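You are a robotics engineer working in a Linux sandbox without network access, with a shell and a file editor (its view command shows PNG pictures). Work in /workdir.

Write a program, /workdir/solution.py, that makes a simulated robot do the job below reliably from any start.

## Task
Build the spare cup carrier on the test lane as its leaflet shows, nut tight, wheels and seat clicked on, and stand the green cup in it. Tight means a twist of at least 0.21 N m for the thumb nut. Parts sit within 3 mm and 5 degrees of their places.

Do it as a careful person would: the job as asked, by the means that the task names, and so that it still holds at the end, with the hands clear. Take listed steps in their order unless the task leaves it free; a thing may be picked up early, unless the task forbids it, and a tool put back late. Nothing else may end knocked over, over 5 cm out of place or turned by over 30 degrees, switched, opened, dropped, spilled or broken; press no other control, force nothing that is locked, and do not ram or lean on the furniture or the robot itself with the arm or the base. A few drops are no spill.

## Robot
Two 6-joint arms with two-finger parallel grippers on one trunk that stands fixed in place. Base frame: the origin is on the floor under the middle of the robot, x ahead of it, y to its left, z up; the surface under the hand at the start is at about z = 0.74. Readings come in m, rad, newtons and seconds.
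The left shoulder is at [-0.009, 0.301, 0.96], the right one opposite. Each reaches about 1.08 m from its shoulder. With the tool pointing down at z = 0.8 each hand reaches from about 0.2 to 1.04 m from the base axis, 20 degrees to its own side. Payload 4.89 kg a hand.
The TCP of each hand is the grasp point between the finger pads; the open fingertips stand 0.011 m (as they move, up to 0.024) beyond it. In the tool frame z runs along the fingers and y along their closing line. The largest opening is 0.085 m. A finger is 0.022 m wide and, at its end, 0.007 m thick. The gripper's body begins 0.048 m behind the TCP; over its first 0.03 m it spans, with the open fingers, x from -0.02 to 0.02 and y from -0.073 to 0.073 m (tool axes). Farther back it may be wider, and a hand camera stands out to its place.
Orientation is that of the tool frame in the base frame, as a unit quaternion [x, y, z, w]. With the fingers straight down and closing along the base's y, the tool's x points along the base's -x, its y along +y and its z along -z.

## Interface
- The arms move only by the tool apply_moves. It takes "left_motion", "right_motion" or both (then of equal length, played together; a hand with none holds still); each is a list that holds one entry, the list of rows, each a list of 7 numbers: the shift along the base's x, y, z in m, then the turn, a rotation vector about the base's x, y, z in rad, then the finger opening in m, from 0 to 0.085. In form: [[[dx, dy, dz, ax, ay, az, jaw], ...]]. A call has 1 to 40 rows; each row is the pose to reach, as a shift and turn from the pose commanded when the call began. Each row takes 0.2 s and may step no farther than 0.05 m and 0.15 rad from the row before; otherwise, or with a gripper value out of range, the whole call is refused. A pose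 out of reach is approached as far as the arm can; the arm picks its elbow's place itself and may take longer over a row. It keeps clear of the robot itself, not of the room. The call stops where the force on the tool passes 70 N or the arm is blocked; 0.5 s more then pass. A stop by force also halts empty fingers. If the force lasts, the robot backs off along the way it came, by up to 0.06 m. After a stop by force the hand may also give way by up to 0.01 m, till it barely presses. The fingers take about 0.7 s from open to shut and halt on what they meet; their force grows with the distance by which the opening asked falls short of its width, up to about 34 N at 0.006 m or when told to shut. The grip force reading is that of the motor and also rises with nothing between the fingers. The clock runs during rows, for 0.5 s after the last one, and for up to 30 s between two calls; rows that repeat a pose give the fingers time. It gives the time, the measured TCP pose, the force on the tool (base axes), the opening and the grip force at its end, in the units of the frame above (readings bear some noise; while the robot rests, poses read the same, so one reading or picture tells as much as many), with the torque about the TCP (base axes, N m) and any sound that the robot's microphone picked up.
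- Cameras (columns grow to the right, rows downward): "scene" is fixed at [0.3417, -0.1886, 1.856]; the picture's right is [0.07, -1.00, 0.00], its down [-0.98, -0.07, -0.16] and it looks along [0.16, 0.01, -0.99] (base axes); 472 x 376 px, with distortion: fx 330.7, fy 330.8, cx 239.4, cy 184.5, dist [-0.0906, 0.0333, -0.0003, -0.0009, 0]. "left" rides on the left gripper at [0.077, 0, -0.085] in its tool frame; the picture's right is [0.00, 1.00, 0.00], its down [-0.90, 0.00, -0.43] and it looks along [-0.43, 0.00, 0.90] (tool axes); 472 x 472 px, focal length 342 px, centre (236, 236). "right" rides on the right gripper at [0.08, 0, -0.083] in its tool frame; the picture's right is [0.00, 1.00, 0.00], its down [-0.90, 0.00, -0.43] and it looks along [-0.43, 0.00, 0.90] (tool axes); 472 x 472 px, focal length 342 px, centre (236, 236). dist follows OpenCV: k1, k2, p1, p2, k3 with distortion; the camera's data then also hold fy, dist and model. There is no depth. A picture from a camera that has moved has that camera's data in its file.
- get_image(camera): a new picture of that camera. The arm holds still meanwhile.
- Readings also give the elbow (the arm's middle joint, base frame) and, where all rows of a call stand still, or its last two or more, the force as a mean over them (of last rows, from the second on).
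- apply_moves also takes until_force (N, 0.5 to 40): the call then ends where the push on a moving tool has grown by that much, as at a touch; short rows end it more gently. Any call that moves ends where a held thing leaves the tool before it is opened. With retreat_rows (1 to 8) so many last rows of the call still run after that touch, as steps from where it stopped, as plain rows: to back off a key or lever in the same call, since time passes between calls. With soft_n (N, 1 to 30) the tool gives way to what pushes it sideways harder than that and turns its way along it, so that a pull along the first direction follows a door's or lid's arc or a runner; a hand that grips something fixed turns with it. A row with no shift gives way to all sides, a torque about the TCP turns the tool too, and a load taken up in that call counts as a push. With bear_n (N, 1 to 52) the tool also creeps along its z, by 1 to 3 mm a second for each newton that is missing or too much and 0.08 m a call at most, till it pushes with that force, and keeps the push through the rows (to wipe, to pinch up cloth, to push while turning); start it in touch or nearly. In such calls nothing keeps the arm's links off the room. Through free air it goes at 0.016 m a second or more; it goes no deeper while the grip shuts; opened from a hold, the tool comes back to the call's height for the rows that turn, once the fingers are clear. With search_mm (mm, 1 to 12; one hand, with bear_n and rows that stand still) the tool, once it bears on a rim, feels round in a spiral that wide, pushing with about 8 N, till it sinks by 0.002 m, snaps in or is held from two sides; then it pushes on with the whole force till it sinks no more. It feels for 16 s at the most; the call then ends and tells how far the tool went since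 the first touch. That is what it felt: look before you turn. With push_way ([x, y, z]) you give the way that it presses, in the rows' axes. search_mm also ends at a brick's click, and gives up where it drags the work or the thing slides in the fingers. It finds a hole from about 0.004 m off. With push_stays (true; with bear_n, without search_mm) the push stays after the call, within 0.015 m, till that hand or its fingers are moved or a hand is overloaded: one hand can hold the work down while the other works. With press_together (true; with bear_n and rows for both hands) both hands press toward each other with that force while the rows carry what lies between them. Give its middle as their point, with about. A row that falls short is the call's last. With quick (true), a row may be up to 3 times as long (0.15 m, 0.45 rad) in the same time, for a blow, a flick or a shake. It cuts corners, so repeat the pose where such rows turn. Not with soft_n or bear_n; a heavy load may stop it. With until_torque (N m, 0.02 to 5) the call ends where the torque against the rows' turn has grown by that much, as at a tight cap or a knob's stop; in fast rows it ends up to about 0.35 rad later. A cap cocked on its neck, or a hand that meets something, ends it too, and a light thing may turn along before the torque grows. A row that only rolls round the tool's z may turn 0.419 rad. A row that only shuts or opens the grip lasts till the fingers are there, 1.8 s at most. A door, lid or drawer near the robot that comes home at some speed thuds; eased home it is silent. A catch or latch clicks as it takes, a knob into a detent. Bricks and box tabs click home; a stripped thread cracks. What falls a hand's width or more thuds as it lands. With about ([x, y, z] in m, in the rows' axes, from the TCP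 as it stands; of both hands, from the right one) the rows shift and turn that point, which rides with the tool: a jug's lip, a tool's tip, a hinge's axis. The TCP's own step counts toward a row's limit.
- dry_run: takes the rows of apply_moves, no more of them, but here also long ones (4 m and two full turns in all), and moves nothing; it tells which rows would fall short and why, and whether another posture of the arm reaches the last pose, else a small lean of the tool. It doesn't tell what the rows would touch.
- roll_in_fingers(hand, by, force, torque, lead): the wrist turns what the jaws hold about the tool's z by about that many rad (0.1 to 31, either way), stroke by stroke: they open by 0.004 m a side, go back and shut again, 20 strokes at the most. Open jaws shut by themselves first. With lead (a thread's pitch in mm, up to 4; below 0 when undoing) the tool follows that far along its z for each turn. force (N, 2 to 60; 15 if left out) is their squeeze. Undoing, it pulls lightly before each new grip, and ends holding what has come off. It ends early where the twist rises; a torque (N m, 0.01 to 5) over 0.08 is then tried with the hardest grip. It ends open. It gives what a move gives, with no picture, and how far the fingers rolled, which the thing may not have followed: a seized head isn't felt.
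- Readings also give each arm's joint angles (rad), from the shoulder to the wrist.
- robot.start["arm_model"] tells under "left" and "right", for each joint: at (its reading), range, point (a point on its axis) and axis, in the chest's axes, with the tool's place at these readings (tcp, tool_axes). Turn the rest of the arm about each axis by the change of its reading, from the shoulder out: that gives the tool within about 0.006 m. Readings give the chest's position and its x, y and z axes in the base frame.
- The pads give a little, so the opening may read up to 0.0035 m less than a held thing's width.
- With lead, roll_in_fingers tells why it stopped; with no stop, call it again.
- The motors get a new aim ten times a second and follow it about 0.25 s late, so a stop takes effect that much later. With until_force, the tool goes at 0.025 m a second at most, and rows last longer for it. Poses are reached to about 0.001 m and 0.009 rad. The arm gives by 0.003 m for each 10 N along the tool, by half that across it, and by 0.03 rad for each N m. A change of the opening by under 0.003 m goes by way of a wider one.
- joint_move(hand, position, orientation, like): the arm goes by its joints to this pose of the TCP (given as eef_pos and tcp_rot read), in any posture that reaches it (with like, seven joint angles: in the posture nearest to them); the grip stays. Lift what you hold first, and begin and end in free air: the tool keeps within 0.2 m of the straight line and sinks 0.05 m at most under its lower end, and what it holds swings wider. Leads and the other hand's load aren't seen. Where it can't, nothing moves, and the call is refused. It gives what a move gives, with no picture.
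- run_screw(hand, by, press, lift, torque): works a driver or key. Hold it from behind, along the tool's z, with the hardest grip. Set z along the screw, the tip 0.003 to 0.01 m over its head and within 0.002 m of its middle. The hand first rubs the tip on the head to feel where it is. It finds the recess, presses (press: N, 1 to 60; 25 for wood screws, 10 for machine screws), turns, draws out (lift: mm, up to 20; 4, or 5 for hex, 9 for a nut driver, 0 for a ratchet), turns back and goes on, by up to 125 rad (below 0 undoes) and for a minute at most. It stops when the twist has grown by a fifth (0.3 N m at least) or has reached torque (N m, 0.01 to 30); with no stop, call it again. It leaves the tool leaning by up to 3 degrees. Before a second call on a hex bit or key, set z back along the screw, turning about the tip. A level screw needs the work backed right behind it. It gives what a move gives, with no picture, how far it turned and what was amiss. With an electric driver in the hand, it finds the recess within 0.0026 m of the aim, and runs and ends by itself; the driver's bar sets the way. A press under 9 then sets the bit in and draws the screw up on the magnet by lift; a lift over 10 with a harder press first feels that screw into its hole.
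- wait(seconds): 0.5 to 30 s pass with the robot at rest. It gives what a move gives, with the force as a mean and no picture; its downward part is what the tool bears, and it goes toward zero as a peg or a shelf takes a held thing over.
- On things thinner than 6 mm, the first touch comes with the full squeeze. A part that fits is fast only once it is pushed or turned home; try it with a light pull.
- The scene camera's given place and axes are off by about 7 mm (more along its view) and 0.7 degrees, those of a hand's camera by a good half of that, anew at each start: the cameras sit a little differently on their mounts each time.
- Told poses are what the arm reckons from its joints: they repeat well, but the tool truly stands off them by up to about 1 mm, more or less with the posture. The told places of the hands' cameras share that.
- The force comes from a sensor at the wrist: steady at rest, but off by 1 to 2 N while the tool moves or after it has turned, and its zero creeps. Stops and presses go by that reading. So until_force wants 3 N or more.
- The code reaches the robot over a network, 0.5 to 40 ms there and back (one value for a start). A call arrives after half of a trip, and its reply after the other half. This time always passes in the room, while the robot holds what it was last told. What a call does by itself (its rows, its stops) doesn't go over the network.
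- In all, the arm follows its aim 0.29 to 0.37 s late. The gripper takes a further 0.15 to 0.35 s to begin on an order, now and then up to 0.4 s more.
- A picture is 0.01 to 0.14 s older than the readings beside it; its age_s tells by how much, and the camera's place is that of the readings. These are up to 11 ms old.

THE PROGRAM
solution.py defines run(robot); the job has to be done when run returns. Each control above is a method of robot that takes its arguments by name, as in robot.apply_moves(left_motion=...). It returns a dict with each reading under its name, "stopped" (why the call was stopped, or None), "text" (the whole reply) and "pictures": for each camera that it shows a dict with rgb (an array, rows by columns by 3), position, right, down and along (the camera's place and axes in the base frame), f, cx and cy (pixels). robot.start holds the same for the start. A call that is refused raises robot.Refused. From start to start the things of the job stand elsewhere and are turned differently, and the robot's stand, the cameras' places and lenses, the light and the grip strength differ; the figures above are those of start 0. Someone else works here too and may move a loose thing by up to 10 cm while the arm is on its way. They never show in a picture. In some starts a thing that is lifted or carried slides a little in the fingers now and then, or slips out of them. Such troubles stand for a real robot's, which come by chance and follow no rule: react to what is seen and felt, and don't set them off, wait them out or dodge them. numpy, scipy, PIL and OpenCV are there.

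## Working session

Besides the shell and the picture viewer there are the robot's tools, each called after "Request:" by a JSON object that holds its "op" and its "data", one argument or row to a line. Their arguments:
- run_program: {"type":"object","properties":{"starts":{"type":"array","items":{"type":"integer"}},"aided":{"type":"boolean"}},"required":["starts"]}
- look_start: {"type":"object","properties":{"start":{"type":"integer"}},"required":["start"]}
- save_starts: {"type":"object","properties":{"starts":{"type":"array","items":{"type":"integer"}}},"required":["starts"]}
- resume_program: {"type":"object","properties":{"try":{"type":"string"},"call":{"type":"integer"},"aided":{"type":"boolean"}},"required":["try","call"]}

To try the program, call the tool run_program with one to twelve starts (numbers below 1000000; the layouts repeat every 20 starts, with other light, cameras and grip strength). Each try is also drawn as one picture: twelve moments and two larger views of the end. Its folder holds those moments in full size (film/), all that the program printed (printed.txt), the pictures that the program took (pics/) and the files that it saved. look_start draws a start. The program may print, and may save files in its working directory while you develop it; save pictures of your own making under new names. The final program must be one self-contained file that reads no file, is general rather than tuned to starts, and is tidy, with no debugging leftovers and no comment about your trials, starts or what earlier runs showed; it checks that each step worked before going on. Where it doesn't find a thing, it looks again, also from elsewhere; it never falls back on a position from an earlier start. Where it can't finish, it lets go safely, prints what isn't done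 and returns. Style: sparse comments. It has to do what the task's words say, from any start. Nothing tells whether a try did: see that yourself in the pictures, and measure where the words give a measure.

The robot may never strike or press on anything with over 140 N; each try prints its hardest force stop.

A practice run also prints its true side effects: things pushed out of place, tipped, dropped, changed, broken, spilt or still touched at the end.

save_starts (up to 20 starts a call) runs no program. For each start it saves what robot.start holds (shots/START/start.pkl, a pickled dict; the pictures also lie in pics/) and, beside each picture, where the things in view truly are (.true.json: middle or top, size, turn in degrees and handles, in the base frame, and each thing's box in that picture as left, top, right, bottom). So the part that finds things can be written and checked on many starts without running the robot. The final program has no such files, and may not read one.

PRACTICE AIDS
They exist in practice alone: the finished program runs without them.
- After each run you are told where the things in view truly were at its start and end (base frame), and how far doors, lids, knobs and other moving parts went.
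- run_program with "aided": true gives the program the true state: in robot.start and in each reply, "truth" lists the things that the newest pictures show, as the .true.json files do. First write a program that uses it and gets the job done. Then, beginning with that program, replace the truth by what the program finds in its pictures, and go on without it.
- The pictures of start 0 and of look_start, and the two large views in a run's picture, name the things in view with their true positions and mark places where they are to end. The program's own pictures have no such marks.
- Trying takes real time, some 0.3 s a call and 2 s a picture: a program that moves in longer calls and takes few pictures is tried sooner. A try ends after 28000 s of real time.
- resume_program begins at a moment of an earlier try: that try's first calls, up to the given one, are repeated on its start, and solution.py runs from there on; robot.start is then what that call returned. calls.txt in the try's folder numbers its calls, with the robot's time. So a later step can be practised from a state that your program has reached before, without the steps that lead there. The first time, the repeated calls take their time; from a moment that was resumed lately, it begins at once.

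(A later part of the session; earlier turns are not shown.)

```bash
cd /workdir && cat src/f_bench.py src/h_grasps.py
```

```text
LANE = SHAPES['lane']
ATTITUDES = [attitude(*np.radians(angles)) for angles in
             itertools.product(np.arange(0, 360, 20), (-20, -2, 18, 38), (-22, 0, 22))]


def angle_between(A, B):
    return np.arccos(np.clip((np.sum(A * B) - 1) / 2, -1, 1))


def match_lane(view, pose):
    """Where one picture puts the lane, starting from a place up to 0.03 m off, and how sure that is."""
    for reach, step in ((30 * MM, 1.5 * MM), (6 * MM, 1 * MM)):
        grid = np.arange(-reach, reach + 1e-6, step)
        shifts = np.array(list(itertools.product(grid, grid[np.abs(grid) < 0.02], (-6 * MM, 0, 6 * MM)))) @ pose.R.T
        pose = pose.moved(shifts[support(LANE, pose, [view], shifts=shifts).argmax()])
        pose, H = fit(LANE, pose, [view], [.01, .01, .01, .02, .02, .05], spans=(4, 3, 2, 2))
        along = np.outer(np.arange(-0.03, 0.03, 0.5 * MM), pose.R[:, 0])
        pose = pose.moved(along[support(LANE, pose, [view], shifts=along).argmax()])
        pose, H = fit(LANE, pose, [view], [.01, .01, .01, .02, .02, .05], spans=(2.5, 2, 1.5, 1.5))
        if support(LANE, pose, [view])[0] > 0.5:
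            break
    return pose, H, support(LANE, pose, [view])[0]


class Bench:
    """Knows where things stand and takes the hands about among them."""

    def __init__(self, robot):
        self.robot = robot
        self.left, self.right = self.arms = Arm(robot, 'left'), Arm(robot, 'right')
        self.views = [View(robot.start['pictures'][arm.side], arm) for arm in self.arms]
        self.things, self.walls = [], []
        for arm, other in (self.arms, self.arms[::-1]):
            hand = other.home([(0, 0, -0.06), (0, 0, -0.12), other.mount.p])
            arm.keep_off = np.vstack([TRUNK, other.joints(other.home)[0], hand])
        self.lane = self.leaflet = self.field = None
        self.active = self.right
        self.headroom = SHAPES['cup'].high
        self.reliefs = {}

    @property
    def standing(self):
        return [thing for thing in self.things if all(arm.load is not thing for arm in self.arms)]

    @property
    def relief(self):
        return self.relief_of(self.standing)

    def relief_of(self, things):
        state = self.headroom, *(thing.pose for thing in things)
        relief = self.reliefs.pop(state, None) or Relief(things, self.walls, self.leaflet, self.headroom)
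        self.reliefs = dict([*self.reliefs.items(), (state, relief)][-3:])
        return relief

    def route(self, arm, goal, start=None, hand=None):
        relief, hand = self.relief, arm.outline if hand is None else hand
        escape = [] if start else relief.way_out(arm, arm.aim, hand)
        start = escape[-1] if escape else start or arm.aim
        poses = relief.way(arm, start, goal, hand)
        for yaw in (0, -1.5, 1.5):
            if poses is None:
                stop = Pose(arm.base + [0.42, 0.24 * arm.inward, 0.02], attitude(yaw))
                second = relief.way(arm, stop, goal, hand)
                first = second and relief.way(arm, start, stop, hand)
                poses = first + second if first else None
        return poses and escape + poses

    def park(self, arm):
        poses = self.route(arm, arm.home)
        if poses is None:
            raise Trouble(f'the {arm.side} arm finds no way back')
        arm.move(poses)
        self.active = None

    def engage(self, arm):
        if self.active not in (None, arm):
            self.park(self.active)
        self.active = arm

    def travel(self, arm, goal):
        self.engage(arm)
        poses = arm.load and self.relief.low_way(arm, arm.aim, goal) or self.route(arm, goal)
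        if poses is None:
            raise Trouble(f'the {arm.side} arm finds no free way')
        if not arm.load and arm.jaw < arm.width - 4 * MM:
            arm.grip(arm.jaw)
        arm.move(poses)

    def look_at(self, arm, target, distance, like=None, steer=0.25, unlike=(), slant=0.0):
        """Takes a picture of a point from about this far, with the tool turned about as asked."""
        self.engage(arm)
        like = arm.aim.R if like is None else like
        camera = arm.mount * arm.mount_error
        options = []
        for R, extra in itertools.product(ATTITUDES, (0, 0.04, 0.09)):
            ray = R @ camera.R @ [0, -0.12, 0.993]
            pose = Pose(target - (distance + extra) * ray - R @ camera.p, R)
            cost = 2.5 * (np.arccos(min(-ray[2], 1)) - slant) ** 2 + steer * angle_between(R, like) + 8 * extra
            cost += sum(2 * max(1.3 - angle_between(R, view.tool.R), 0) for view in unlike)
            options.append((cost, pose))
        relief, tries = self.relief, 0
        for _, pose in sorted(options, key=lambda option: option[0]):
            if relief.admits(arm, pose, OPEN) is None or not relief.lets_pass(arm, [pose], hand_outline(OPEN)):
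                continue
            arm.jaw = OPEN
            poses, tries = self.route(arm, pose), tries + 1
            if poses:
                arm.move(poses)
                return arm.look()
            if tries > 8:
                break
        raise Trouble(f'the {arm.side} hand finds no place to look from')

    def find_lane(self):
        for shift in [None, (0, -0.1, 0.02), (0.1, 0, 0.02), (-0.15, 0.15, 0)]:
            if shift:
                self.left.move(straight(self.left.aim, self.left.aim.moved(shift)))
                self.views.append(self.left.look())
            view = self.views[-1 if shift else 0]
            plan = Plan([view], view.pose.p[:2] - [0.2, 0.45], view.pose.p[:2] + [0.55, 0.45], 3 * MM)
            places = plan.search(LANE.tops, TABLE, np.radians(np.arange(2, 180, 4)), 2, 0.05)
            pose, _, score = max((match_lane(view, pose) for _, pose in places), key=lambda m: m[2], default=(0, 0, 0))
            if score > 0.42:
                yaw = np.pi / 2 + wrap(pose.yaw - np.pi / 2, np.pi)
                self.lane = Thing('lane', Pose([*pose.p[:2], TABLE], spin(yaw)))
                self.lane.fixed = True
                self.things.append(self.lane)
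                return
        raise Trouble('the test lane was not found')

    def find_lines(self, views, low, high, length, yaw):
        plan = Plan(views, self.lane.pose.p[:2] + low, self.lane.pose.p[:2] + high, 2 * MM)
        return plan.search([segment((-length / 2, 0, 0), (length / 2, 0, 0))], TABLE,
                           yaw + np.radians([-1, 0, 1]), 12, 0.03)

    def find_walls(self, views):
        """Takes the table's right edge, the top of the leaflet and the next job's corner as limits for the arms."""
        along, back = self.lane.pose.R[:, 0], -self.lane.pose.R[:, 1]
        lines = self.find_lines(views, (-0.4, -0.9), (0.4, -0.3), 0.24, self.lane.pose.yaw + np.pi / 2)
        edges = [pose.p for score, pose in lines if score > max(0.3, 0.75 * lines[0][0])]
        right = [(max(edges, key=lambda p: p @ along), -along)] if edges else self.walls[1:2]
        self.walls = [(self.lane.pose.p + 0.2 * back + 0.57 * along, 0.35 * back + 0.94 * along), *right]
        self.reliefs = {}
        if self.leaflet:
            self.walls.append((self.leaflet.pose([2 * self.leaflet.shape.solids[0].half[0], 0, 0]), back))

    def find_leaflet(self):
        lines = self.find_lines(self.views, (0.1, -0.4), (0.4, 0.4), 0.4, self.lane.pose.yaw)
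        if lines and lines[0][0] > 0.22:
            shape, foot = SHAPES['leaflet'], lines[0][1]
            pose = Pose(foot.p, spin(foot.yaw - np.pi / 2) @ turn([0, -np.pi / 3, 0]))
            shifts = np.outer(np.arange(-0.15, 0.15, MM), pose.R[:, 1])
            pose = pose.moved(shifts[support(shape, pose, self.views, shifts=shifts).argmax()])
            self.leaflet = Thing('leaflet', fit(shape, pose, self.views, [.005, .005, .0005, .001, .005, .02])[0])

    def calibrate(self, arm):
        """Finds how the camera really sits on the hand, from pictures of the lane from all sides."""
        middle = self.lane.pose.p + 0.02 * UP
        heading = np.arctan2(*(middle - arm.base)[1::-1])
        views = []
        for twist, lean in ((0, 0), (-1.4, 0.65), (-2.7, 0.3), (-1.4, 0), (0, 0.6), (1.4, 0), (2.7, 0.3), (1.4, 0.6)):
            views.append(self.look_at(arm, middle, 0.23, attitude(heading + twist, lean), steer=6, unlike=views[-1:]))
        self.views += views
        self.adjust(arm, views)

    def adjust(self, arm, views):
        matches = [(view, *match_lane(view, self.lane.pose)) for view in views]
        matches = [match[:3] for match in matches if match[3] > 0.42]
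        if len(matches) < 4:
            raise Trouble(f'the {arm.side} camera does not see the lane well')
        x, told = np.zeros(12), self.lane.pose

        def misfit(x):
            error, lane = Pose(x[:3], turn(x[3:6])), told.moved(x[6:9], x[9:])
            terms = [x / [.006, .006, .006, .012, .012, .012, .02, .02, .0007, .002, .002, .05]]
            for (view, pose, _), weight in zip(matches, weights):
                expected = view.pose * (view.told * error).inv() * lane
                terms.append(weight @ np.r_[expected.p - pose.p, turn_of(expected.R @ pose.R.T)])
            return np.concatenate(terms)

        for span in (2.5, 2, 2, 1.5, 1.5, 1.5):
            slack = np.diag([0.15 * MM] * 3 + [1e-3] * 3) ** 2
            weights = [np.linalg.cholesky(np.linalg.inv(np.linalg.inv(H) + slack)).T for _, _, H in matches]
            x = least_squares(misfit, x, x_scale=1e-3, loss='soft_l1', f_scale=2.5).x
            arm.mount_error, lane = Pose(x[:3], turn(x[3:6])), told.moved(x[6:9], x[9:])
            matches = [(view, *fit(LANE, lane, [view], [1] * 6, spans=[span])) for view, _, _ in matches]
        # Both arms take the lane for their common reference.
        first = not any(other.calibrated for other in self.arms)
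        self.lane.pose = Pose([*(lane if first else told).p[:2], TABLE], spin(lane.yaw))
        arm.rebase(self.lane.pose.p - lane.p)
        arm.calibrated = True
        for view in self.views:
            view.free = view.beside_fingers()

    def survey(self):
        self.find_lane()
        self.find_walls(self.views[1:2])
        for arm, spots in ((self.left, [(0.14, 0.05), (0.16, 0.3), (-0.14, 0.28), (-0.17, 0.03)]),
                           (self.right, [(-0.17, -0.12), (0.16, -0.12), (0.2, -0.35), (0.02, -0.33), (-0.17, -0.35)])):
            self.calibrate(arm)
            for spot in spots:
                self.views.append(self.look_at(arm, self.lane.pose.p + [*spot, 0], 0.37, steer=0.1))
        self.find_leaflet()
        self.find_walls(self.views)


class Grasp:
    """The tool's pose in the frame of the part that it holds; the fingers come and go wider by the two plays."""

    def __init__(self, width, pose, cost, plays=(11, 6), fall=1, axial=False):
        self.width, self.pose, self.cost, self.fall, self.axial = width * MM, pose, cost, fall * MM, axial
        self.wide, self.ajar = (min(self.width + play * MM, OPEN) for play in plays)
        self.frail = False

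    def gentle(self):
        """The same grasp for a part that gives under the squeeze and widens above the fingers."""
        grasp = copy.copy(self)
        grasp.frail, grasp.ajar, grasp.wide = True, OPEN, OPEN
        return grasp

    def moved(self, by):
        grasp = copy.copy(self)
        grasp.pose = by * self.pose
        return grasp

    def narrowed(self):
        grasp = copy.copy(self)
        grasp.wide, grasp.cost = self.ajar, self.cost + 1.2
        return grasp


def grasps(width, tip, yaws=(0,), leans=(0, 10, 20, 30, 40, 50, -10, -20, -30), out=0, aside=0, roll=0, cost=0):
    """Grasps from above with the fingertips at a height; out is along the closing line, aside across it (mm)."""
    found = []
    for yaw, lean, offset in itertools.product(np.radians(yaws), np.radians(leans), {out, -out}):
        R = attitude(yaw, lean, -np.sign(offset) * np.radians(roll))
        low_corner = -np.sign(lean) * R[:, 0]
        shift = min(11 * abs(np.sin(lean)), 8)
        touch = spin(yaw) @ [aside, offset, tip + (11 - shift) * abs(np.sin(lean))]
        pose = Pose((touch - shift * low_corner) * MM - fingertip(width * MM) * R[:, 2], R)
        found.append(Grasp(width, pose, cost + 1.6 * abs(lean) + 0.25 * (lean < 0), (11, 4 if out else 6),
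                           fall=max(2.2 - tip, 1), axial=lean == out == aside == 0))
    return found


def pinches(width, points, turns, cost):
    """Grasps for cramped places, with the middle or a corner of the fingertips just past a point of the part."""
    return [Grasp(width, Pose(np.multiply(point, MM) - R @ [aside * MM, 0, fingertip(width * MM) - 4 * MM], R),
                  cost + 0.1 * abs(aside) + 0.05 * norm(np.subtract(point, points[0])), (5, 5))
            for point in points for R in turns for aside in (0, -4, 4, -8, 8)]


def cylinder_grasps(width, deep, shallow):
    found = grasps(width, deep) + grasps(width, shallow, cost=0.25)
    for side in SIDES:
        found += grasps(width, shallow, leans=(0, 15, -15), aside=5 * side, cost=0.7)
    return found


def righting_grasps(width, tip, radius, yaws=(0,)):
    """Steep grasps, which suit a part both lying on its side and upright."""
    found = []
    for lean in (52, 60, 67, -28, -36):
        overhang = (11 + min(11 * abs(np.sin(np.radians(lean))), 8)) * np.cos(np.radians(lean)) - radius + 1.8
        found += grasps(width, tip, yaws, [lean], aside=np.sign(lean) * max(overhang, 0), cost=0.7 * (lean < 0))
    return found


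GRASPS = {
    'clamp': grasps(26, 1.5, (0, 180)) + grasps(75.8, 18, (90, 270), cost=0.5),
    'sled': grasps(16, 9, range(0, 360, 15)),
    'wheel': cylinder_grasps(21.5, 2.2, 4),
    'seal': grasps(13, -1, leans=(0, 5, 10, 20, 28, -5, -10, -20), out=50.3)
    + grasps(13, 0.4, leans=(0, 5, 10, 20, -5, -10), out=50.3, cost=1.2),
    'drum': grasps(25.4, 6.5, range(0, 360, 15), leans=(0, 10, 20, 30, -10, -20)),
    'nut': cylinder_grasps(27.6, 2.2, 3.5),
    'weight': cylinder_grasps(24.9, 3, 8),
    'slug': cylinder_grasps(14, 8, 12),
    'seat': grasps(15.4, 14, out=39.3),
    'cup': grasps(5, 86, out=41.7, roll=7),
}
RIGHTING_GRASPS = {
    'clamp': righting_grasps(75.8, 14, 7, (90, 270))
    + [grasp.moved(Pose([33 * MM * s, 0, 0])) for grasp in righting_grasps(10, 14, 7, (90, 270)) for s in SIDES],
    'wheel': righting_grasps(21.5, 1.5, 10.8),
    'nut': righting_grasps(27.6, 1.5, 13.5),
    'weight': righting_grasps(24.9, 3, 12.2),
    'slug': righting_grasps(14, 3, 6.9),
    'cup': [grasp.gentle() for grasp in grasps(70.5, 22, leans=(62, 67, 70))],
}
WALL_GRASPS = grasps(4, 24, range(0, 360, 15), leans=(0, 15, 30), out=58.8)


@functools.lru_cache(None)
def side_grasps(kind):
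    """Grasps to lay a part on its side or to move it there."""
    shape, found = SHAPES[kind], list(RIGHTING_GRASPS[kind])
    width, middle, length = found[0].width / MM, shape.middle[2] / MM, (shape.high - shape.low) / MM
    across = [attitude(0, lean) for lean in np.radians(np.arange(0, 360, 15))]
    endwise = [turn([0, np.pi / 2, 0]) @ attitude(yaw * np.pi / 2, lean)
               for yaw in SIDES for lean in np.radians(np.arange(-45, 46, 15))]
    if kind == 'clamp':
        return found + pinches(9.8, [(0, 0, 4.9)], [spin(np.pi / 2) @ R for R in endwise], 1)
    if kind == 'cup':
        return found + [grasp.gentle() for grasp in pinches(width, [(0, 0, 42)], across, 1)]
    rim = [(width / 2 - 4.5) * spin(angle)[0] + middle * UP for angle in np.radians([0, -50, 50, -90, 90])]
    return (found + [grasp.moved(shape.end_for_end) for grasp in found]
            + pinches(width, [(0, 0, middle + k * (length / 2 - 3.5)) for k in (0, -1, 1)], across, 2)
            + pinches(length, [(0, 0, middle), *rim], endwise, 2.3))


def same_poses(thing, pose):
    """The poses in which a part looks and serves just as in this one."""
    if thing.shape.round and min(pose.tilt, np.pi - pose.tilt) <= TOPPLED:
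        return [pose.spun(yaw - pose.yaw) for yaw in np.radians(np.arange(0, 360, 2 if thing.kind == 'seal' else 7.5))]
    if thing.shape.round:
        level = np.arctan2(pose.R[2, 1], pose.R[2, 0])
        return [pose.spun(level + yaw) for yaw in np.radians([0, 180, -18, 18, 162, 198])]
    return [pose, pose.spun(np.pi)]


class Transfer:
    """One way to bring a part from where it is to a goal."""

    def __init__(self, cost, arm, thing, grasp, start, goal):
        self.cost, self.arm, self.thing, self.grasp, self.start, self.goal = cost, arm, thing, grasp, start, goal


def footholds(relief, arm, thing, pose, grasp, jaw):
    """The like poses of a part at which the hand can come down into this grasp, with cost and wrist angle."""
    for same in same_poses(thing, pose):
        tool = same * grasp.pose
        cost = relief.admits(arm, tool, jaw, thing.has_fallen and pose is thing.pose) if tool.tilt > 1.9 else None
        if cost is not None and relief.lets_pass(arm, [tool.moved(z * UP) for z in (0.04, 0.08)]):
            yield cost + 3 * abs(tool.R[2, 1]) * thing.toppled, arm.joints(tool)[1], same


class Planner(Scout):
    """Chooses how to grip the parts."""

    def hover(self, pose, jaws, load=None, least=20 * MM):
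        """The pose raised till the fingers and a load are clear of what is under them."""
        points = np.vstack([hand_points(round(jaw / MM))[0] for jaw in jaws] + ([] if load is None else [load]))
        return pose.moved(np.clip(CLEARANCE - self.relief.above(self.relief.wide, pose(points)), least, 0.15) * UP)

    def transfers(self, arm, thing, start, goal, grasp):
        """The ways to bring a part from start to goal with this grasp."""
        others = [other for other in self.standing if other is not thing]
        before, after = (self.relief if pose is thing.pose or norm(pose.p - thing.pose.p) > 0.12
                         else self.relief_of(others) for pose in (start, goal))
        starts = list(footholds(before, arm, thing, start, grasp, grasp.wide))
        ends = starts and list(footholds(after, arm, thing, goal.moved(grasp.fall * UP), grasp, grasp.ajar))
        for cost, twist, same in starts if ends else ():
            extra, place = min(((other + 0.05 * abs(twist - turned) + 0.04 * abs(turned), place)
                                for other, turned, place in ends), key=lambda entry: entry[0])
            yield Transfer(grasp.cost + cost + extra, arm, thing, grasp, same, place.moved(-grasp.fall * UP))

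    def ways(self, things, goal, choices, tried):
        """The ways to bring one of the things to the goal, the best first, unlike those tried before."""
        queue, order = [], itertools.count()
        for grasp in sorted(choices, key=lambda grasp: grasp.cost):
            while queue and queue[0][0] <= grasp.cost:
                yield heapq.heappop(queue)[-1]
            for thing, arm in itertools.product(things, self.arms):
                for way in self.transfers(arm, thing, thing.pose, goal, grasp):
                    repeated = sum(max(1 - angle_between(way.start.R @ grasp.pose.R, R), 0) for R in tried)
                    cost = way.cost + 0.15 * (arm is not self.active) + 0.7 * repeated
                    heapq.heappush(queue, (cost, next(order), way))
        while queue:
            yield heapq.heappop(queue)[-1]

    def passable(self, way):
        arm, grasp = way.arm, way.grasp
        load = grasp.pose.inv()(way.thing.shape.points)
        fetch = self.hover(way.start * grasp.pose, [grasp.width])
        bring = self.hover(way.goal * grasp.pose, [grasp.width, OPEN], load)
        return (self.route(arm, bring, fetch, hand_outline(grasp.wide, load))
                and self.route(arm, bring, arm.home, hand_outline(OPEN))
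                and self.route(arm, fetch, bring, hand_outline(grasp.wide)))

    def plan(self, things, goal, choices, tried=()):
        return next(filter(self.passable, itertools.islice(self.ways(things, goal, choices, tried), 40)), None)

    def free_spots(self, thing):
        """Places on the table where a part can be set down and gripped anew, the best first."""
        reach, relief = thing.shape.reach, self.relief
        disc = np.vstack([circle((0, 0), r, 0)[0] for r in np.arange(4 * MM, reach + 0.032, 0.012)])
        spots = []
        for x, y in itertools.product(np.arange(-0.26, 0.2, 0.03), np.arange(-0.36, 0.36, 0.03)):
            spot = self.lane.pose.p + [x, y, 0]
            inside = cv2.pointPolygonTest(self.field, tuple(map(float, spot[:2] / MM)), True) * MM
            if inside > 0.5 * reach and relief.above(relief.wide, spot + disc) > -MM:
                spots.append(Pose(spot, spin(self.lane.pose.yaw)))
        return sorted(spots, key=lambda spot: norm(spot.p - thing.pose.p) + 0.8 * norm(spot.p - self.lane.pose.p))

    def links(self, thing, start, goal, choices):
        return any(any(self.transfers(arm, thing, start, goal, grasp)) for grasp in choices for arm in self.arms)

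    def plan_onto(self, thing, places, choices, tried):
        choices = sorted(choices + [grasp.narrowed() for grasp in choices if grasp.wide > grasp.ajar],
                         key=lambda grasp: grasp.cost)
        usable = (grasp for grasp in choices
                  if any(any(footholds(self.relief, arm, thing, thing.pose, grasp, grasp.wide)) for arm in self.arms))
        choices = list(itertools.islice(usable, 40))
        return next(filter(None, (self.plan([thing], place, choices, tried) for place in places if choices)), None)

    def plan_shift(self, thing, suits, tried):
        """A way to set a part down upright on a free spot that suits or, where that takes two goes, on its side."""
        spots, righting = self.free_spots(thing)[len(tried):], RIGHTING_GRASPS.get(thing.kind, [])
        choices = GRASPS[thing.kind] + WALL_GRASPS * (thing.kind == 'drum') + righting * (thing.pose.tilt > 0.1)
        if thing.toppled and righting:
            choices = righting + GRASPS[thing.kind] * (thing.pose.tilt < 1.2)
        suited = list(itertools.islice(filter(suits, spots[:80]), 25))
        way = self.plan_onto(thing, suited, choices, tried)
        if way is None and righting and (thing.toppled or thing.askew):
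            lying = thing.shape.resting(np.radians(LYING_TILTS[thing.kind][-1]))
            places = (place for spot in spots[:36:3] for heading in np.radians(np.arange(0, 360, 45))
                      if self.links(thing, place := spot.spun(heading) * lying, spot, righting))
            places = itertools.chain(suited[:3] * (not thing.toppled), places)
            way = self.plan_onto(thing, places, side_grasps(thing.kind), tried)
        return way

    def plan_detour(self, thing, goal, choices, tried):
        """For a part that cannot go straight to its goal: a way to regrip it, or to move a neighbour aside."""
        def serves(spot):
            return self.links(thing, spot, goal, choices)

        way = self.plan_shift(thing, serves, tried)
        neighbours = [other for other in self.things if other.kind in GRASPS and not other.fixed and other is not thing
                      and norm(other.pose.p - thing.pose.p) < 0.2]
        for other in sorted(neighbours, key=lambda other: other.gaps(thing).min()):
            if way is None:
                self.things.remove(other)
                in_the_way = self.plan_shift(thing, serves, tried)
                self.things.append(other)
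                way = in_the_way and self.plan_shift(other, lambda spot: norm(spot.p - thing.pose.p) > 0.2, tried)
        return way
```

View /workdir/runs/040_start84/film.png

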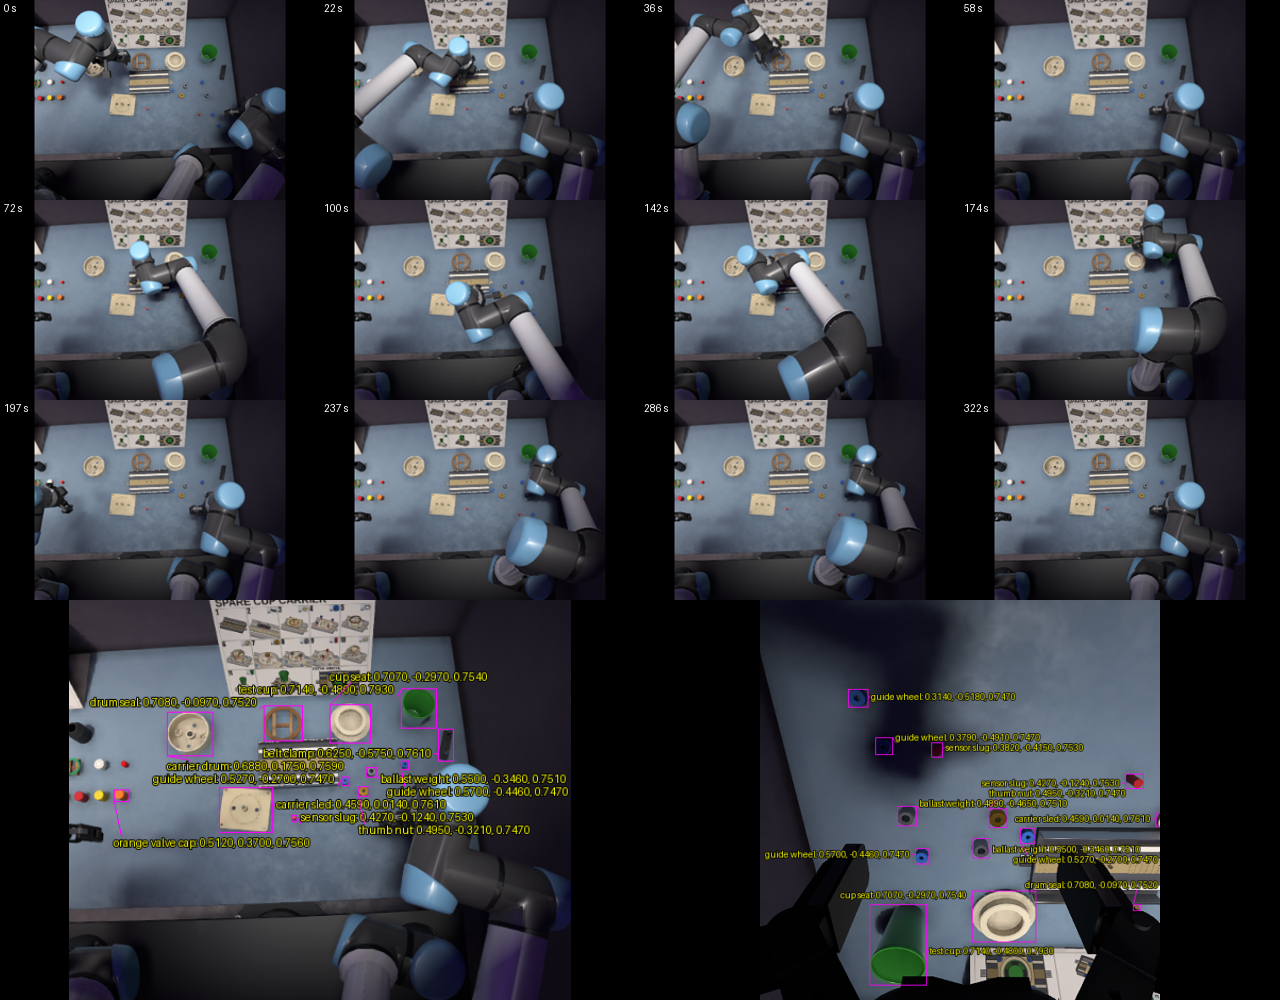

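```bash
cd /workdir && cat src/g_scout.py; ls runs/040_start84 runs/040_start84/pics | head -80
```

```text
LARGE = {'cup': 1, 'drum': 1, 'sled': 1, 'seat': 1, 'seal': 1, 'clamp': 1}
SMALL = {'nut': 1, 'weight': 2, 'wheel': 4, 'slug': 2}
TINTS = {'nut': (0.6, 0, -0.6), 'wheel': (-1.2, 0, 1.2), 'slug': (0.8, -0.8, 0), 'cup': (-0.8, 1.2, -0.4)}
OBLONG = ('sled', 'clamp')
LYING_TILTS = {'nut': [90], 'weight': [90], 'wheel': [90], 'slug': [90], 'clamp': [90, 104], 'cup': [82]}
TILTS = {'clamp': [(0, 26, 13), (78, 117, 13)], 'sled': [(0, 24, 8)], 'seal': [(0, 70, 7)], 'drum': [(0, 49, 7)],
         'seat': [(0, 56, 7)], 'cup': [(0, 99, 8.2)]}  # degrees: from, to, step
LAYER = 3 * MM
LEVEL = [3 * MM, 3 * MM, 0.7 * MM, 0.002, 0.002, 0.05]
ASKEW = [3 * MM, 3 * MM, 3 * MM, 0.08, 0.08, 0.08]
REST_HEIGHT = 9.7 * MM
AREA_MIDDLE, AREA_HALF = np.array([0, -0.03, 0]), np.array([0.38, 0.51])  # this job's part of the table, from the lane


def tint_fits(thing, views, others):
    """Whether a coloured part has its colour, judged against what lies around it."""
    if thing.kind not in TINTS or thing.kind == 'cup' and not thing.toppled:
        return True
    solid, contrasts = thing.shape.solids[-1], []
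    skin = np.vstack([circle((0, 0), (solid.r + solid.bore) / 2, solid.z1)[0],
                      *[circle((0, 0), solid.foot + k * (solid.r - solid.foot), k * solid.z1)[0] for k in (0.35, 0.7)]])
    ground = np.vstack([circle(thing.pose(solid.z1 / 2 * UP), solid.r + d, thing.points[:, 2].min())[0]
                        for d in (8 * MM, 13 * MM)])
    for view in views:
        samples = [P[view.sees(P, [thing.body, *others])] for P in (thing.pose(skin), ground)]
        if min(map(len, samples)) > 12:
            own, beside = (view.at(view.log, view.pixels(P)) @ TINTS[thing.kind] for P in samples)
            contrasts.append(np.percentile(own, 75) - np.median(beside))
    return bool(contrasts) and np.mean(contrasts) > 0.2


def outermost(cells, order):
    """The index of the first point, in this order, in each column of cells."""
    order = np.argsort(order)
    return order[np.unique(cells[order, 0] * 1000 + cells[order, 1], return_index=True)[1]]


class Stance:
    """A part turned one way, as cells about its middle: the edges that show from above, and its underside."""

    def __init__(self, shape, R, cell):
        self.R, self.slack, eye = R, 2 * MM + 0.08 * shape.size, shape.middle + 10 * R[2]
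        P, along = shape.edges(eye)
        shown = ~shape.hides(P, eye) & (np.abs(along @ R[2]) < 0.8)
        P, along = (P[shown] - shape.middle) @ R.T, along[shown] @ R.T
        cells = np.rint(P / cell * [1, 1, 0.5]).astype(int)
        tops = outermost(cells, -P[:, 2])
        tops = np.random.default_rng(0).permutation(tops)[:150]
        self.cells, self.doubled = cells[tops], np.complex64(-np.exp(2j * np.arctan2(along[tops, 1], along[tops, 0])))
        skin = (shape.skin[::1 + len(shape.skin) // 12000] - shape.middle) @ R.T
        cells = np.rint(skin[:, :2] / cell * (1 - MM / shape.size)).astype(int)
        lowest = outermost(cells, skin[:, 2])
        self.under, self.deepest = np.int8(cells[lowest]), -skin[:, 2].min()
        self.layers = np.int8((skin[lowest, 2] + self.deepest) // LAYER)

    def lower_onto(self, ground):
        """How high its middle comes to rest over each cell, and whether it is then held up on all sides."""
        cells, reach = self.under.astype(int), int(np.abs(self.under).max())
        quarter = (np.arctan2(cells[:, 1], cells[:, 0]) // (np.pi / 2) % 4).astype(int)
        heights = np.zeros((4, *ground.shape), np.float32)
        for k, layer in set(zip(quarter.tolist(), self.layers.tolist())):
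            patch = np.zeros((2 * reach + 1,) * 2, np.uint8)
            patch[tuple(cells[(quarter == k) & (self.layers == layer)].T + reach)] = 1
            np.maximum(heights[k], cv2.dilate(ground, patch) + np.float32(self.deepest - layer * LAYER), out=heights[k])
        halves = [cv2.dilate(np.maximum(heights[k], heights[k - 1]), np.ones((3, 3), np.uint8)) for k in range(4)]
        return heights.max(axis=0), np.min(halves, axis=0) > heights.max(axis=0) - self.slack


@functools.lru_cache(2)
def stances(kind, cell):
    """The ways in which a part that has fallen may be turned."""
    shape, turns = SHAPES[kind], []
    fine = min(2.6 * cell / shape.size, 0.26)
    for low, high, step in TILTS.get(kind, [(0, 90, 15)]):
        for tilt in np.radians(np.arange(low, high + 1, step)):
            lying = np.sin(tilt) > 0.9
            count = int(1 + 2 * np.pi * np.sin(tilt) / (fine if lying else np.radians(step)))
            twists = (-0.25, 0, 0.25) if lying else np.arange(0, np.pi, fine)
            turns += [spin(2 * np.pi * k / count) @ turn([tilt, 0, 0]) @ spin(twist)
                      for k in range(count) for twist in (twists if kind in OBLONG else [0])]
    return [Stance(shape, R, cell) for R in turns]


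def fallen_places(kind, plan, relief):
    """Poses in which a part would rest on what is known and fit the edges, with their scores."""
    shape, rise = SHAPES[kind], 2 * plan.cell
    places = plan.low + plan.cell * np.stack(np.indices(plan.size), axis=-1)
    ground, rim = relief.bare[relief.indices(places)], int(1.5 * shape.size / plan.cell) + 1
    ground[ground > WALL / 2] = TABLE
    top = min(ground.max(), TABLE + 0.1) + 2.2 * shape.size
    volume = np.pad([plan.level(z) for z in np.arange(TABLE, top, rise)], ((0, 0), (rim, rim), (rim, rim), (0, 0)))
    strides = np.array([volume.shape[2], 1, volume.shape[1] * volume.shape[2]])
    lines, weights = (volume[..., 0] + 1j * volume[..., 1]).ravel(), volume[..., 2].ravel()
    for stance in stances(kind, plan.cell):
        height, held = stance.lower_onto(ground)
        held &= height < top - shape.size
        cells = np.c_[np.argwhere(held), np.rint((height[held] - TABLE) / rise).astype(int)]
        for count, keep in ((25, 1500), (150, 4)):
            spots = ((cells + [rim, rim, 0]) @ strides)[:, None] + stance.cells[:count] @ strides
            seen = np.maximum(weights.take(spots, mode='clip').sum(axis=1), 0.6 * spots.shape[1])
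            scores = (lines.take(spots, mode='clip') @ stance.doubled[:count].conj()).real / seen
            best = np.argsort(-scores)[:keep]
            cells, scores = cells[best], scores[best]
        for (row, col, _), score in zip(cells, scores):
            yield score, Pose([*places[row, col], height[row, col]], stance.R) * Pose(-shape.middle)


class Scout(Bench):
    """Finds the parts."""

    def around(self, thing):
        return [other.body for other in self.standing if other is not thing and other.kind != 'rest'
                and norm(other.pose.p - thing.pose.p) < other.shape.reach + thing.shape.reach + 0.08]

    def in_bounds(self, thing):
        if self.leaflet:
            behind, aside, _ = (thing.middle - self.leaflet.pose.p) @ spin(self.leaflet.pose.yaw)
            if behind > 0 and abs(aside) < self.leaflet.shape.solids[0].half[1] + 0.15 * behind:
                return False
        within = (np.abs(thing.middle - self.lane.pose.p - AREA_MIDDLE)[:2] < AREA_HALF).all()
        return within and all((thing.middle - point) @ outward < 0.01 for point, outward in self.walls)

    def has_room(self, thing):
        """Whether a part could be where it seems to be: clear of other things or, after a fall, resting on them."""
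        others = [other for other in self.things if other.kind != 'rest']
        if not thing.has_fallen:
            return self.in_bounds(thing) and not any(map(thing.overlaps, others))
        inside = [(gaps < -2.5 * MM).mean() for other in others for gaps in (thing.gaps(other), other.gaps(thing))]
        twin = any(other.kind in SMALL and norm(other.middle - thing.middle) < 0.012 for other in others)
        touch = min(gaps.min() for other in self.things for gaps in (thing.gaps(other), other.gaps(thing)))
        return self.in_bounds(thing) and max(inside) < 0.04 and not twin and (touch < 4 * MM or not thing.askew)

    def standing_guesses(self, kind, plan, base):
        shape = SHAPES[kind]
        rims = [rim for rim in shape.tops if kind in OBLONG or norm(rim[0][:, :2].mean(axis=0)) < MM]
        yaws = np.arange(0, np.pi, 1.6 * plan.cell / shape.reach) if kind in OBLONG else [0]
        guesses = (Thing(kind, pose) for score, pose in plan.search(rims, base, yaws, 60, 0.015) if score > 0.18)
        return filter(self.has_room, guesses)

    def fallen_guesses(self, kind, plan):
        taken = []
        for score, pose in sorted(fallen_places(kind, plan, self.relief), key=lambda place: -place[0]):
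            thing = Thing(kind, pose, askew=True, has_fallen=True)
            close = [other for other in taken if norm(other.middle - thing.middle) < 0.012]
            if len(close) < 2 and all(abs(other.pose.R[:, 2] @ pose.R[:, 2]) < 0.95 for other in close):
                taken.append(thing)
                if score > 0.12 and self.in_bounds(thing):
                    yield copy.copy(thing)

    def best_views(self, thing, views):
        points, others = thing.points[::5], self.around(thing)
        views = [view for view in views if view.sees(points).mean() > 0.3]
        return sorted(views, key=lambda v: -v.sees(points, others).mean() / (0.3 + norm(v.pose.p - thing.pose.p)))[:6]

    def find_rest(self, seal, views):
        """Finds how the rest lies under the seal, so that the fingers can keep off its bars."""
        shape, views = SHAPES['rest'], self.best_views(seal, views)[:3]
        shifts = np.array(list(itertools.product(*[np.arange(-12, 13, 1.5)] * 2, [0]))) * MM
        poses = [Pose([*seal.pose.p[:2], TABLE], spin(yaw)) for yaw in np.radians(np.arange(0, 180, 3))]
        scores = np.array([support(shape, pose, views, [seal.body], shifts) for pose in poses])
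        which, shift = np.unravel_index(scores.argmax(), scores.shape)
        self.things = [thing for thing in self.things if thing.kind != 'rest']
        self.things.append(Thing('rest', poses[which].moved(shifts[shift])))

    def confirm(self, thing, views):
        """Fits a guessed part to the pictures and tells how well they show it."""
        shape, pose, others, views = thing.shape, thing.pose, self.around(thing), self.best_views(thing, views)
        if thing.kind == 'drum':
            pose = max((pose.spun(yaw) for yaw in np.radians(np.arange(0, 180, 3))),
                       key=lambda turned: support(shape, turned, views[:3])[0])
        spans = (6, 5, 4, 4, 3, 2, 2, 1.5) if thing.askew else (4, 3, 2, 2, 1.5)
        thing.pose = fit(shape, pose, views, ASKEW if thing.askew else LEVEL, others, spans)[0]
        score = support(shape, thing.pose, views, others)[0] * tint_fits(thing, views, others)
        if not thing.askew:
            thing.pose = thing.pose.at_height(pose.p[2])
        return score

    def settled(self, thing):
        """The same part flat on the table, where it seems to be nearly so."""
        for tilt in np.radians([0, *LYING_TILTS.get(thing.kind, [])]):
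            axis = thing.pose.R[:, 2]
            yaw = np.arctan2(axis[0], -axis[1]) if tilt else thing.pose.yaw
            pose = Pose([*thing.middle[:2], TABLE], spin(yaw)) * thing.shape.resting(tilt)
            flat = Thing(thing.kind, pose, has_fallen=True)
            if abs(thing.pose.tilt - tilt) < 4 * MM / thing.shape.size and norm(flat.middle - thing.middle) < 6 * MM:
                yield flat

    def rate(self, thing, views):
        """A guess and, if it is askew, its flat likes, each fitted to the pictures and scored."""
        rated = [(self.confirm(thing, views) - 0.04 * thing.askew, thing)]
        return rated + [(self.confirm(flat, views), flat) for flat in self.settled(thing) if thing.askew]

    def shows_all_round(self, thing, views):
        """Whether a part's edges show in every direction; lines and print can pass for it in some of them only."""
        yaw, others = np.arctan2(*thing.pose.R[1::-1, 2]), self.around(thing)
        ways = [spin(yaw + k * np.pi / 4)[:, 0] for k in range(4)]
        return min(support(thing.shape, thing.pose, views, others, way=way)[0] for way in ways) > 0.22

    def missing(self):
        return {kind: lack for kind, count in {**LARGE, **SMALL}.items()
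                if (lack := count - sum(thing.kind == kind for thing in self.things))}

    def candidates(self, kinds, views, middle, half, stray, leads=()):
        """Guesses at missing parts in an area, the best first; stray ones may lie anyhow, on anything."""
        lacking, found = {kind: lack for kind, lack in self.missing().items() if kind in kinds}, []
        plan = lacking and Plan(views, middle[:2] - half, middle[:2] + half, (1.25 if kinds is SMALL else 2.2) * MM)
        for kind, lack in lacking.items():
            guesses = [lead for lead in leads if lead.kind == kind]
            for base in [TABLE] + [TABLE + REST_HEIGHT] * (kind == 'seal'):
                guesses += itertools.islice(self.standing_guesses(kind, plan, base), lack + 3)
            guesses += itertools.islice(self.fallen_guesses(kind, plan), 10) if stray else ()
            found += [entry for thing in guesses for entry in self.rate(thing, views)]
        return sorted(found, key=lambda entry: -entry[0])

    def collect(self, views, middle, half, least, stray=False, leads=()):
        """Adds the missing parts that the pictures show in an area."""
        for kinds in (LARGE, SMALL):
            for score, thing in self.candidates(kinds, views, middle, half, stray, leads):
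                if score > least and thing.kind in self.missing() and self.has_room(thing):
                    if stray and kinds is SMALL and not self.shows_all_round(thing, views):
                        continue
                    self.things.append(thing)
                    if thing.kind == 'seal' and not thing.askew and thing.pose.p[2] > TABLE + REST_HEIGHT / 2:
                        self.find_rest(thing, views)

    def look_around(self, spot, distance, slants):
        """Pictures of a spot from several sides, in which the known things are dimmed."""
        arm, views = min(self.arms, key=lambda a: norm((spot - a.base)[:2]) + 0.1 * (a is not self.active)), []
        for slant in slants:
            with contextlib.suppress(Trouble):
                views.append(self.look_at(arm, spot, distance, unlike=views, slant=slant))
        backdrop = self.leaflet.points if self.leaflet else np.zeros((0, 3))
        for view in views:
            view.discount([thing.body for thing in self.standing], backdrop)
        return views

    def search_near(self, spot, distance, slants, lost, followed):
        """Looks for the missing parts round a spot, and follows up the best leads from close by."""
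        views, stray = self.look_around(spot, distance, slants), lost is not None
        hints = [copy.copy(lost)] if stray and not followed and lost.points[:, 2].min() < TABLE + 3 * MM else []
        leads = [lead for kinds in (LARGE, SMALL) if views
                 for lead in self.candidates(kinds, views, spot, 0.2, stray, hints)]
        fresh = ((score, lead) for score, lead in leads if score > 0.24 and lead.kind in self.missing()
                 and self.has_room(lead)
                 and all(norm(lead.middle - place) > 0.03 or score > old + 0.07 for old, place in followed))
        for score, lead in itertools.islice(fresh, 4):
            followed.append((score, lead.middle))
            size = lead.shape.size
            views = self.look_around(lead.middle, 0.16 + 1.5 * size, (0, 0.45, 0.45))
            if len(views) > 1:
                self.collect(views, lead.middle, size + 0.04, least=0.36, stray=stray, leads=[lead])

    def search_table(self, near, lost=None):
        """Looks over the table, closer each time, till all parts are known."""
        for distance, slants in ((0.28, (0, 0.3)), (0.23, (0.4, 0.3))):
            step, followed = 0.8 * distance, []
            grid = itertools.product(np.arange(-0.3, 0.35, step), np.arange(-0.42, 0.5, step), [0])
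            for spot in [near, *sorted(self.lane.pose.p + list(grid), key=lambda spot: norm(spot - near))]:
                if self.missing():
                    self.search_near(spot, distance, slants, lost, followed)
        if self.missing():
            raise Failure('not found: ' + ', '.join(self.missing()))

    def find_parts(self):
        self.collect(self.views, self.lane.pose.p + AREA_MIDDLE, AREA_HALF, least=0.27)
        self.search_table(self.lane.pose.p)
        self.views, self.headroom = [], 0
        self.field = cv2.convexHull(np.float32([thing.pose.p[:2] / MM for thing in self.things]))

    def find_again(self, thing):
        """Forgets where a part was and looks for it, first around that place."""
        self.things.remove(thing)
        self.headroom = thing.shape.high
        self.search_table(np.r_[thing.middle[:2], TABLE], thing)
        self.headroom = 0
        found = [other for other in self.things if other.kind == thing.kind][-1]
        found.has_fallen = thing.has_fallen or found.toppled
        # Small parts look alike from both ends; one that tips over points away from where it stood.
        pointing = thing.pose.R[:, 2] if thing.toppled else (found.middle - thing.middle) * found.toppled
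        if found.kind in SMALL and pointing @ found.pose.R[:, 2] < -0.2 * norm(pointing):
            found.pose = found.pose * found.shape.end_for_end

    def check_places(self, views, but):
        """Makes sure that the loose parts in these pictures have not been moved."""
        shifts = np.array(list(itertools.product(range(-3, 4), range(-3, 4), [0]))) * MM
        for thing in self.standing:
            if thing.kind in {**LARGE, **SMALL} and not thing.fixed and thing is not but:
                others = [other.body for other in self.standing if other is not thing]
                showing = [view for view in views if view.sees(thing.points[::3], others).mean() > 0.6]
                if showing and support(thing.shape, thing.pose, showing[-1:], others, shifts).max() < 0.18:
                    raise Misplaced(thing)
runs/040_start84:
calls.txt
film
film.png
pics
printed.txt
solution.py

runs/040_start84/pics:
000_left.json
000_left.png
000_right.json
000_right.png
000_scene.json
000_scene.png
004_left.json
004_left.png
007_left.json
007_left.png
009_left.json
009_left.png
012_left.json
012_left.png
014_left.json
014_left.png
017_left.json
017_left.png
019_left.json
019_left.png
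022_left.json
022_left.png
025_left.json
025_left.png
027_left.json
027_left.png
030_left.json
030_left.png
032_left.json
032_left.png
036_right.json
036_right.png
039_right.json
039_right.png
041_right.json
041_right.png
044_right.json
044_right.png
046_right.json
046_right.png
049_right.json
049_right.png
051_right.json
051_right.png
054_right.json
054_right.png
057_right.json
057_right.png
059_right.json
059_right.png
061_right.json
061_right.png
064_right.json
064_right.png
066_right.json
066_right.png
069_right.json
069_right.png
071_right.json
071_right.png
073_right.json
073_right.png
076_right.json
076_right.png
078_right.json
078_right.png
080_right.json
080_right.png
083_right.json
083_right.png
085_right.json
```

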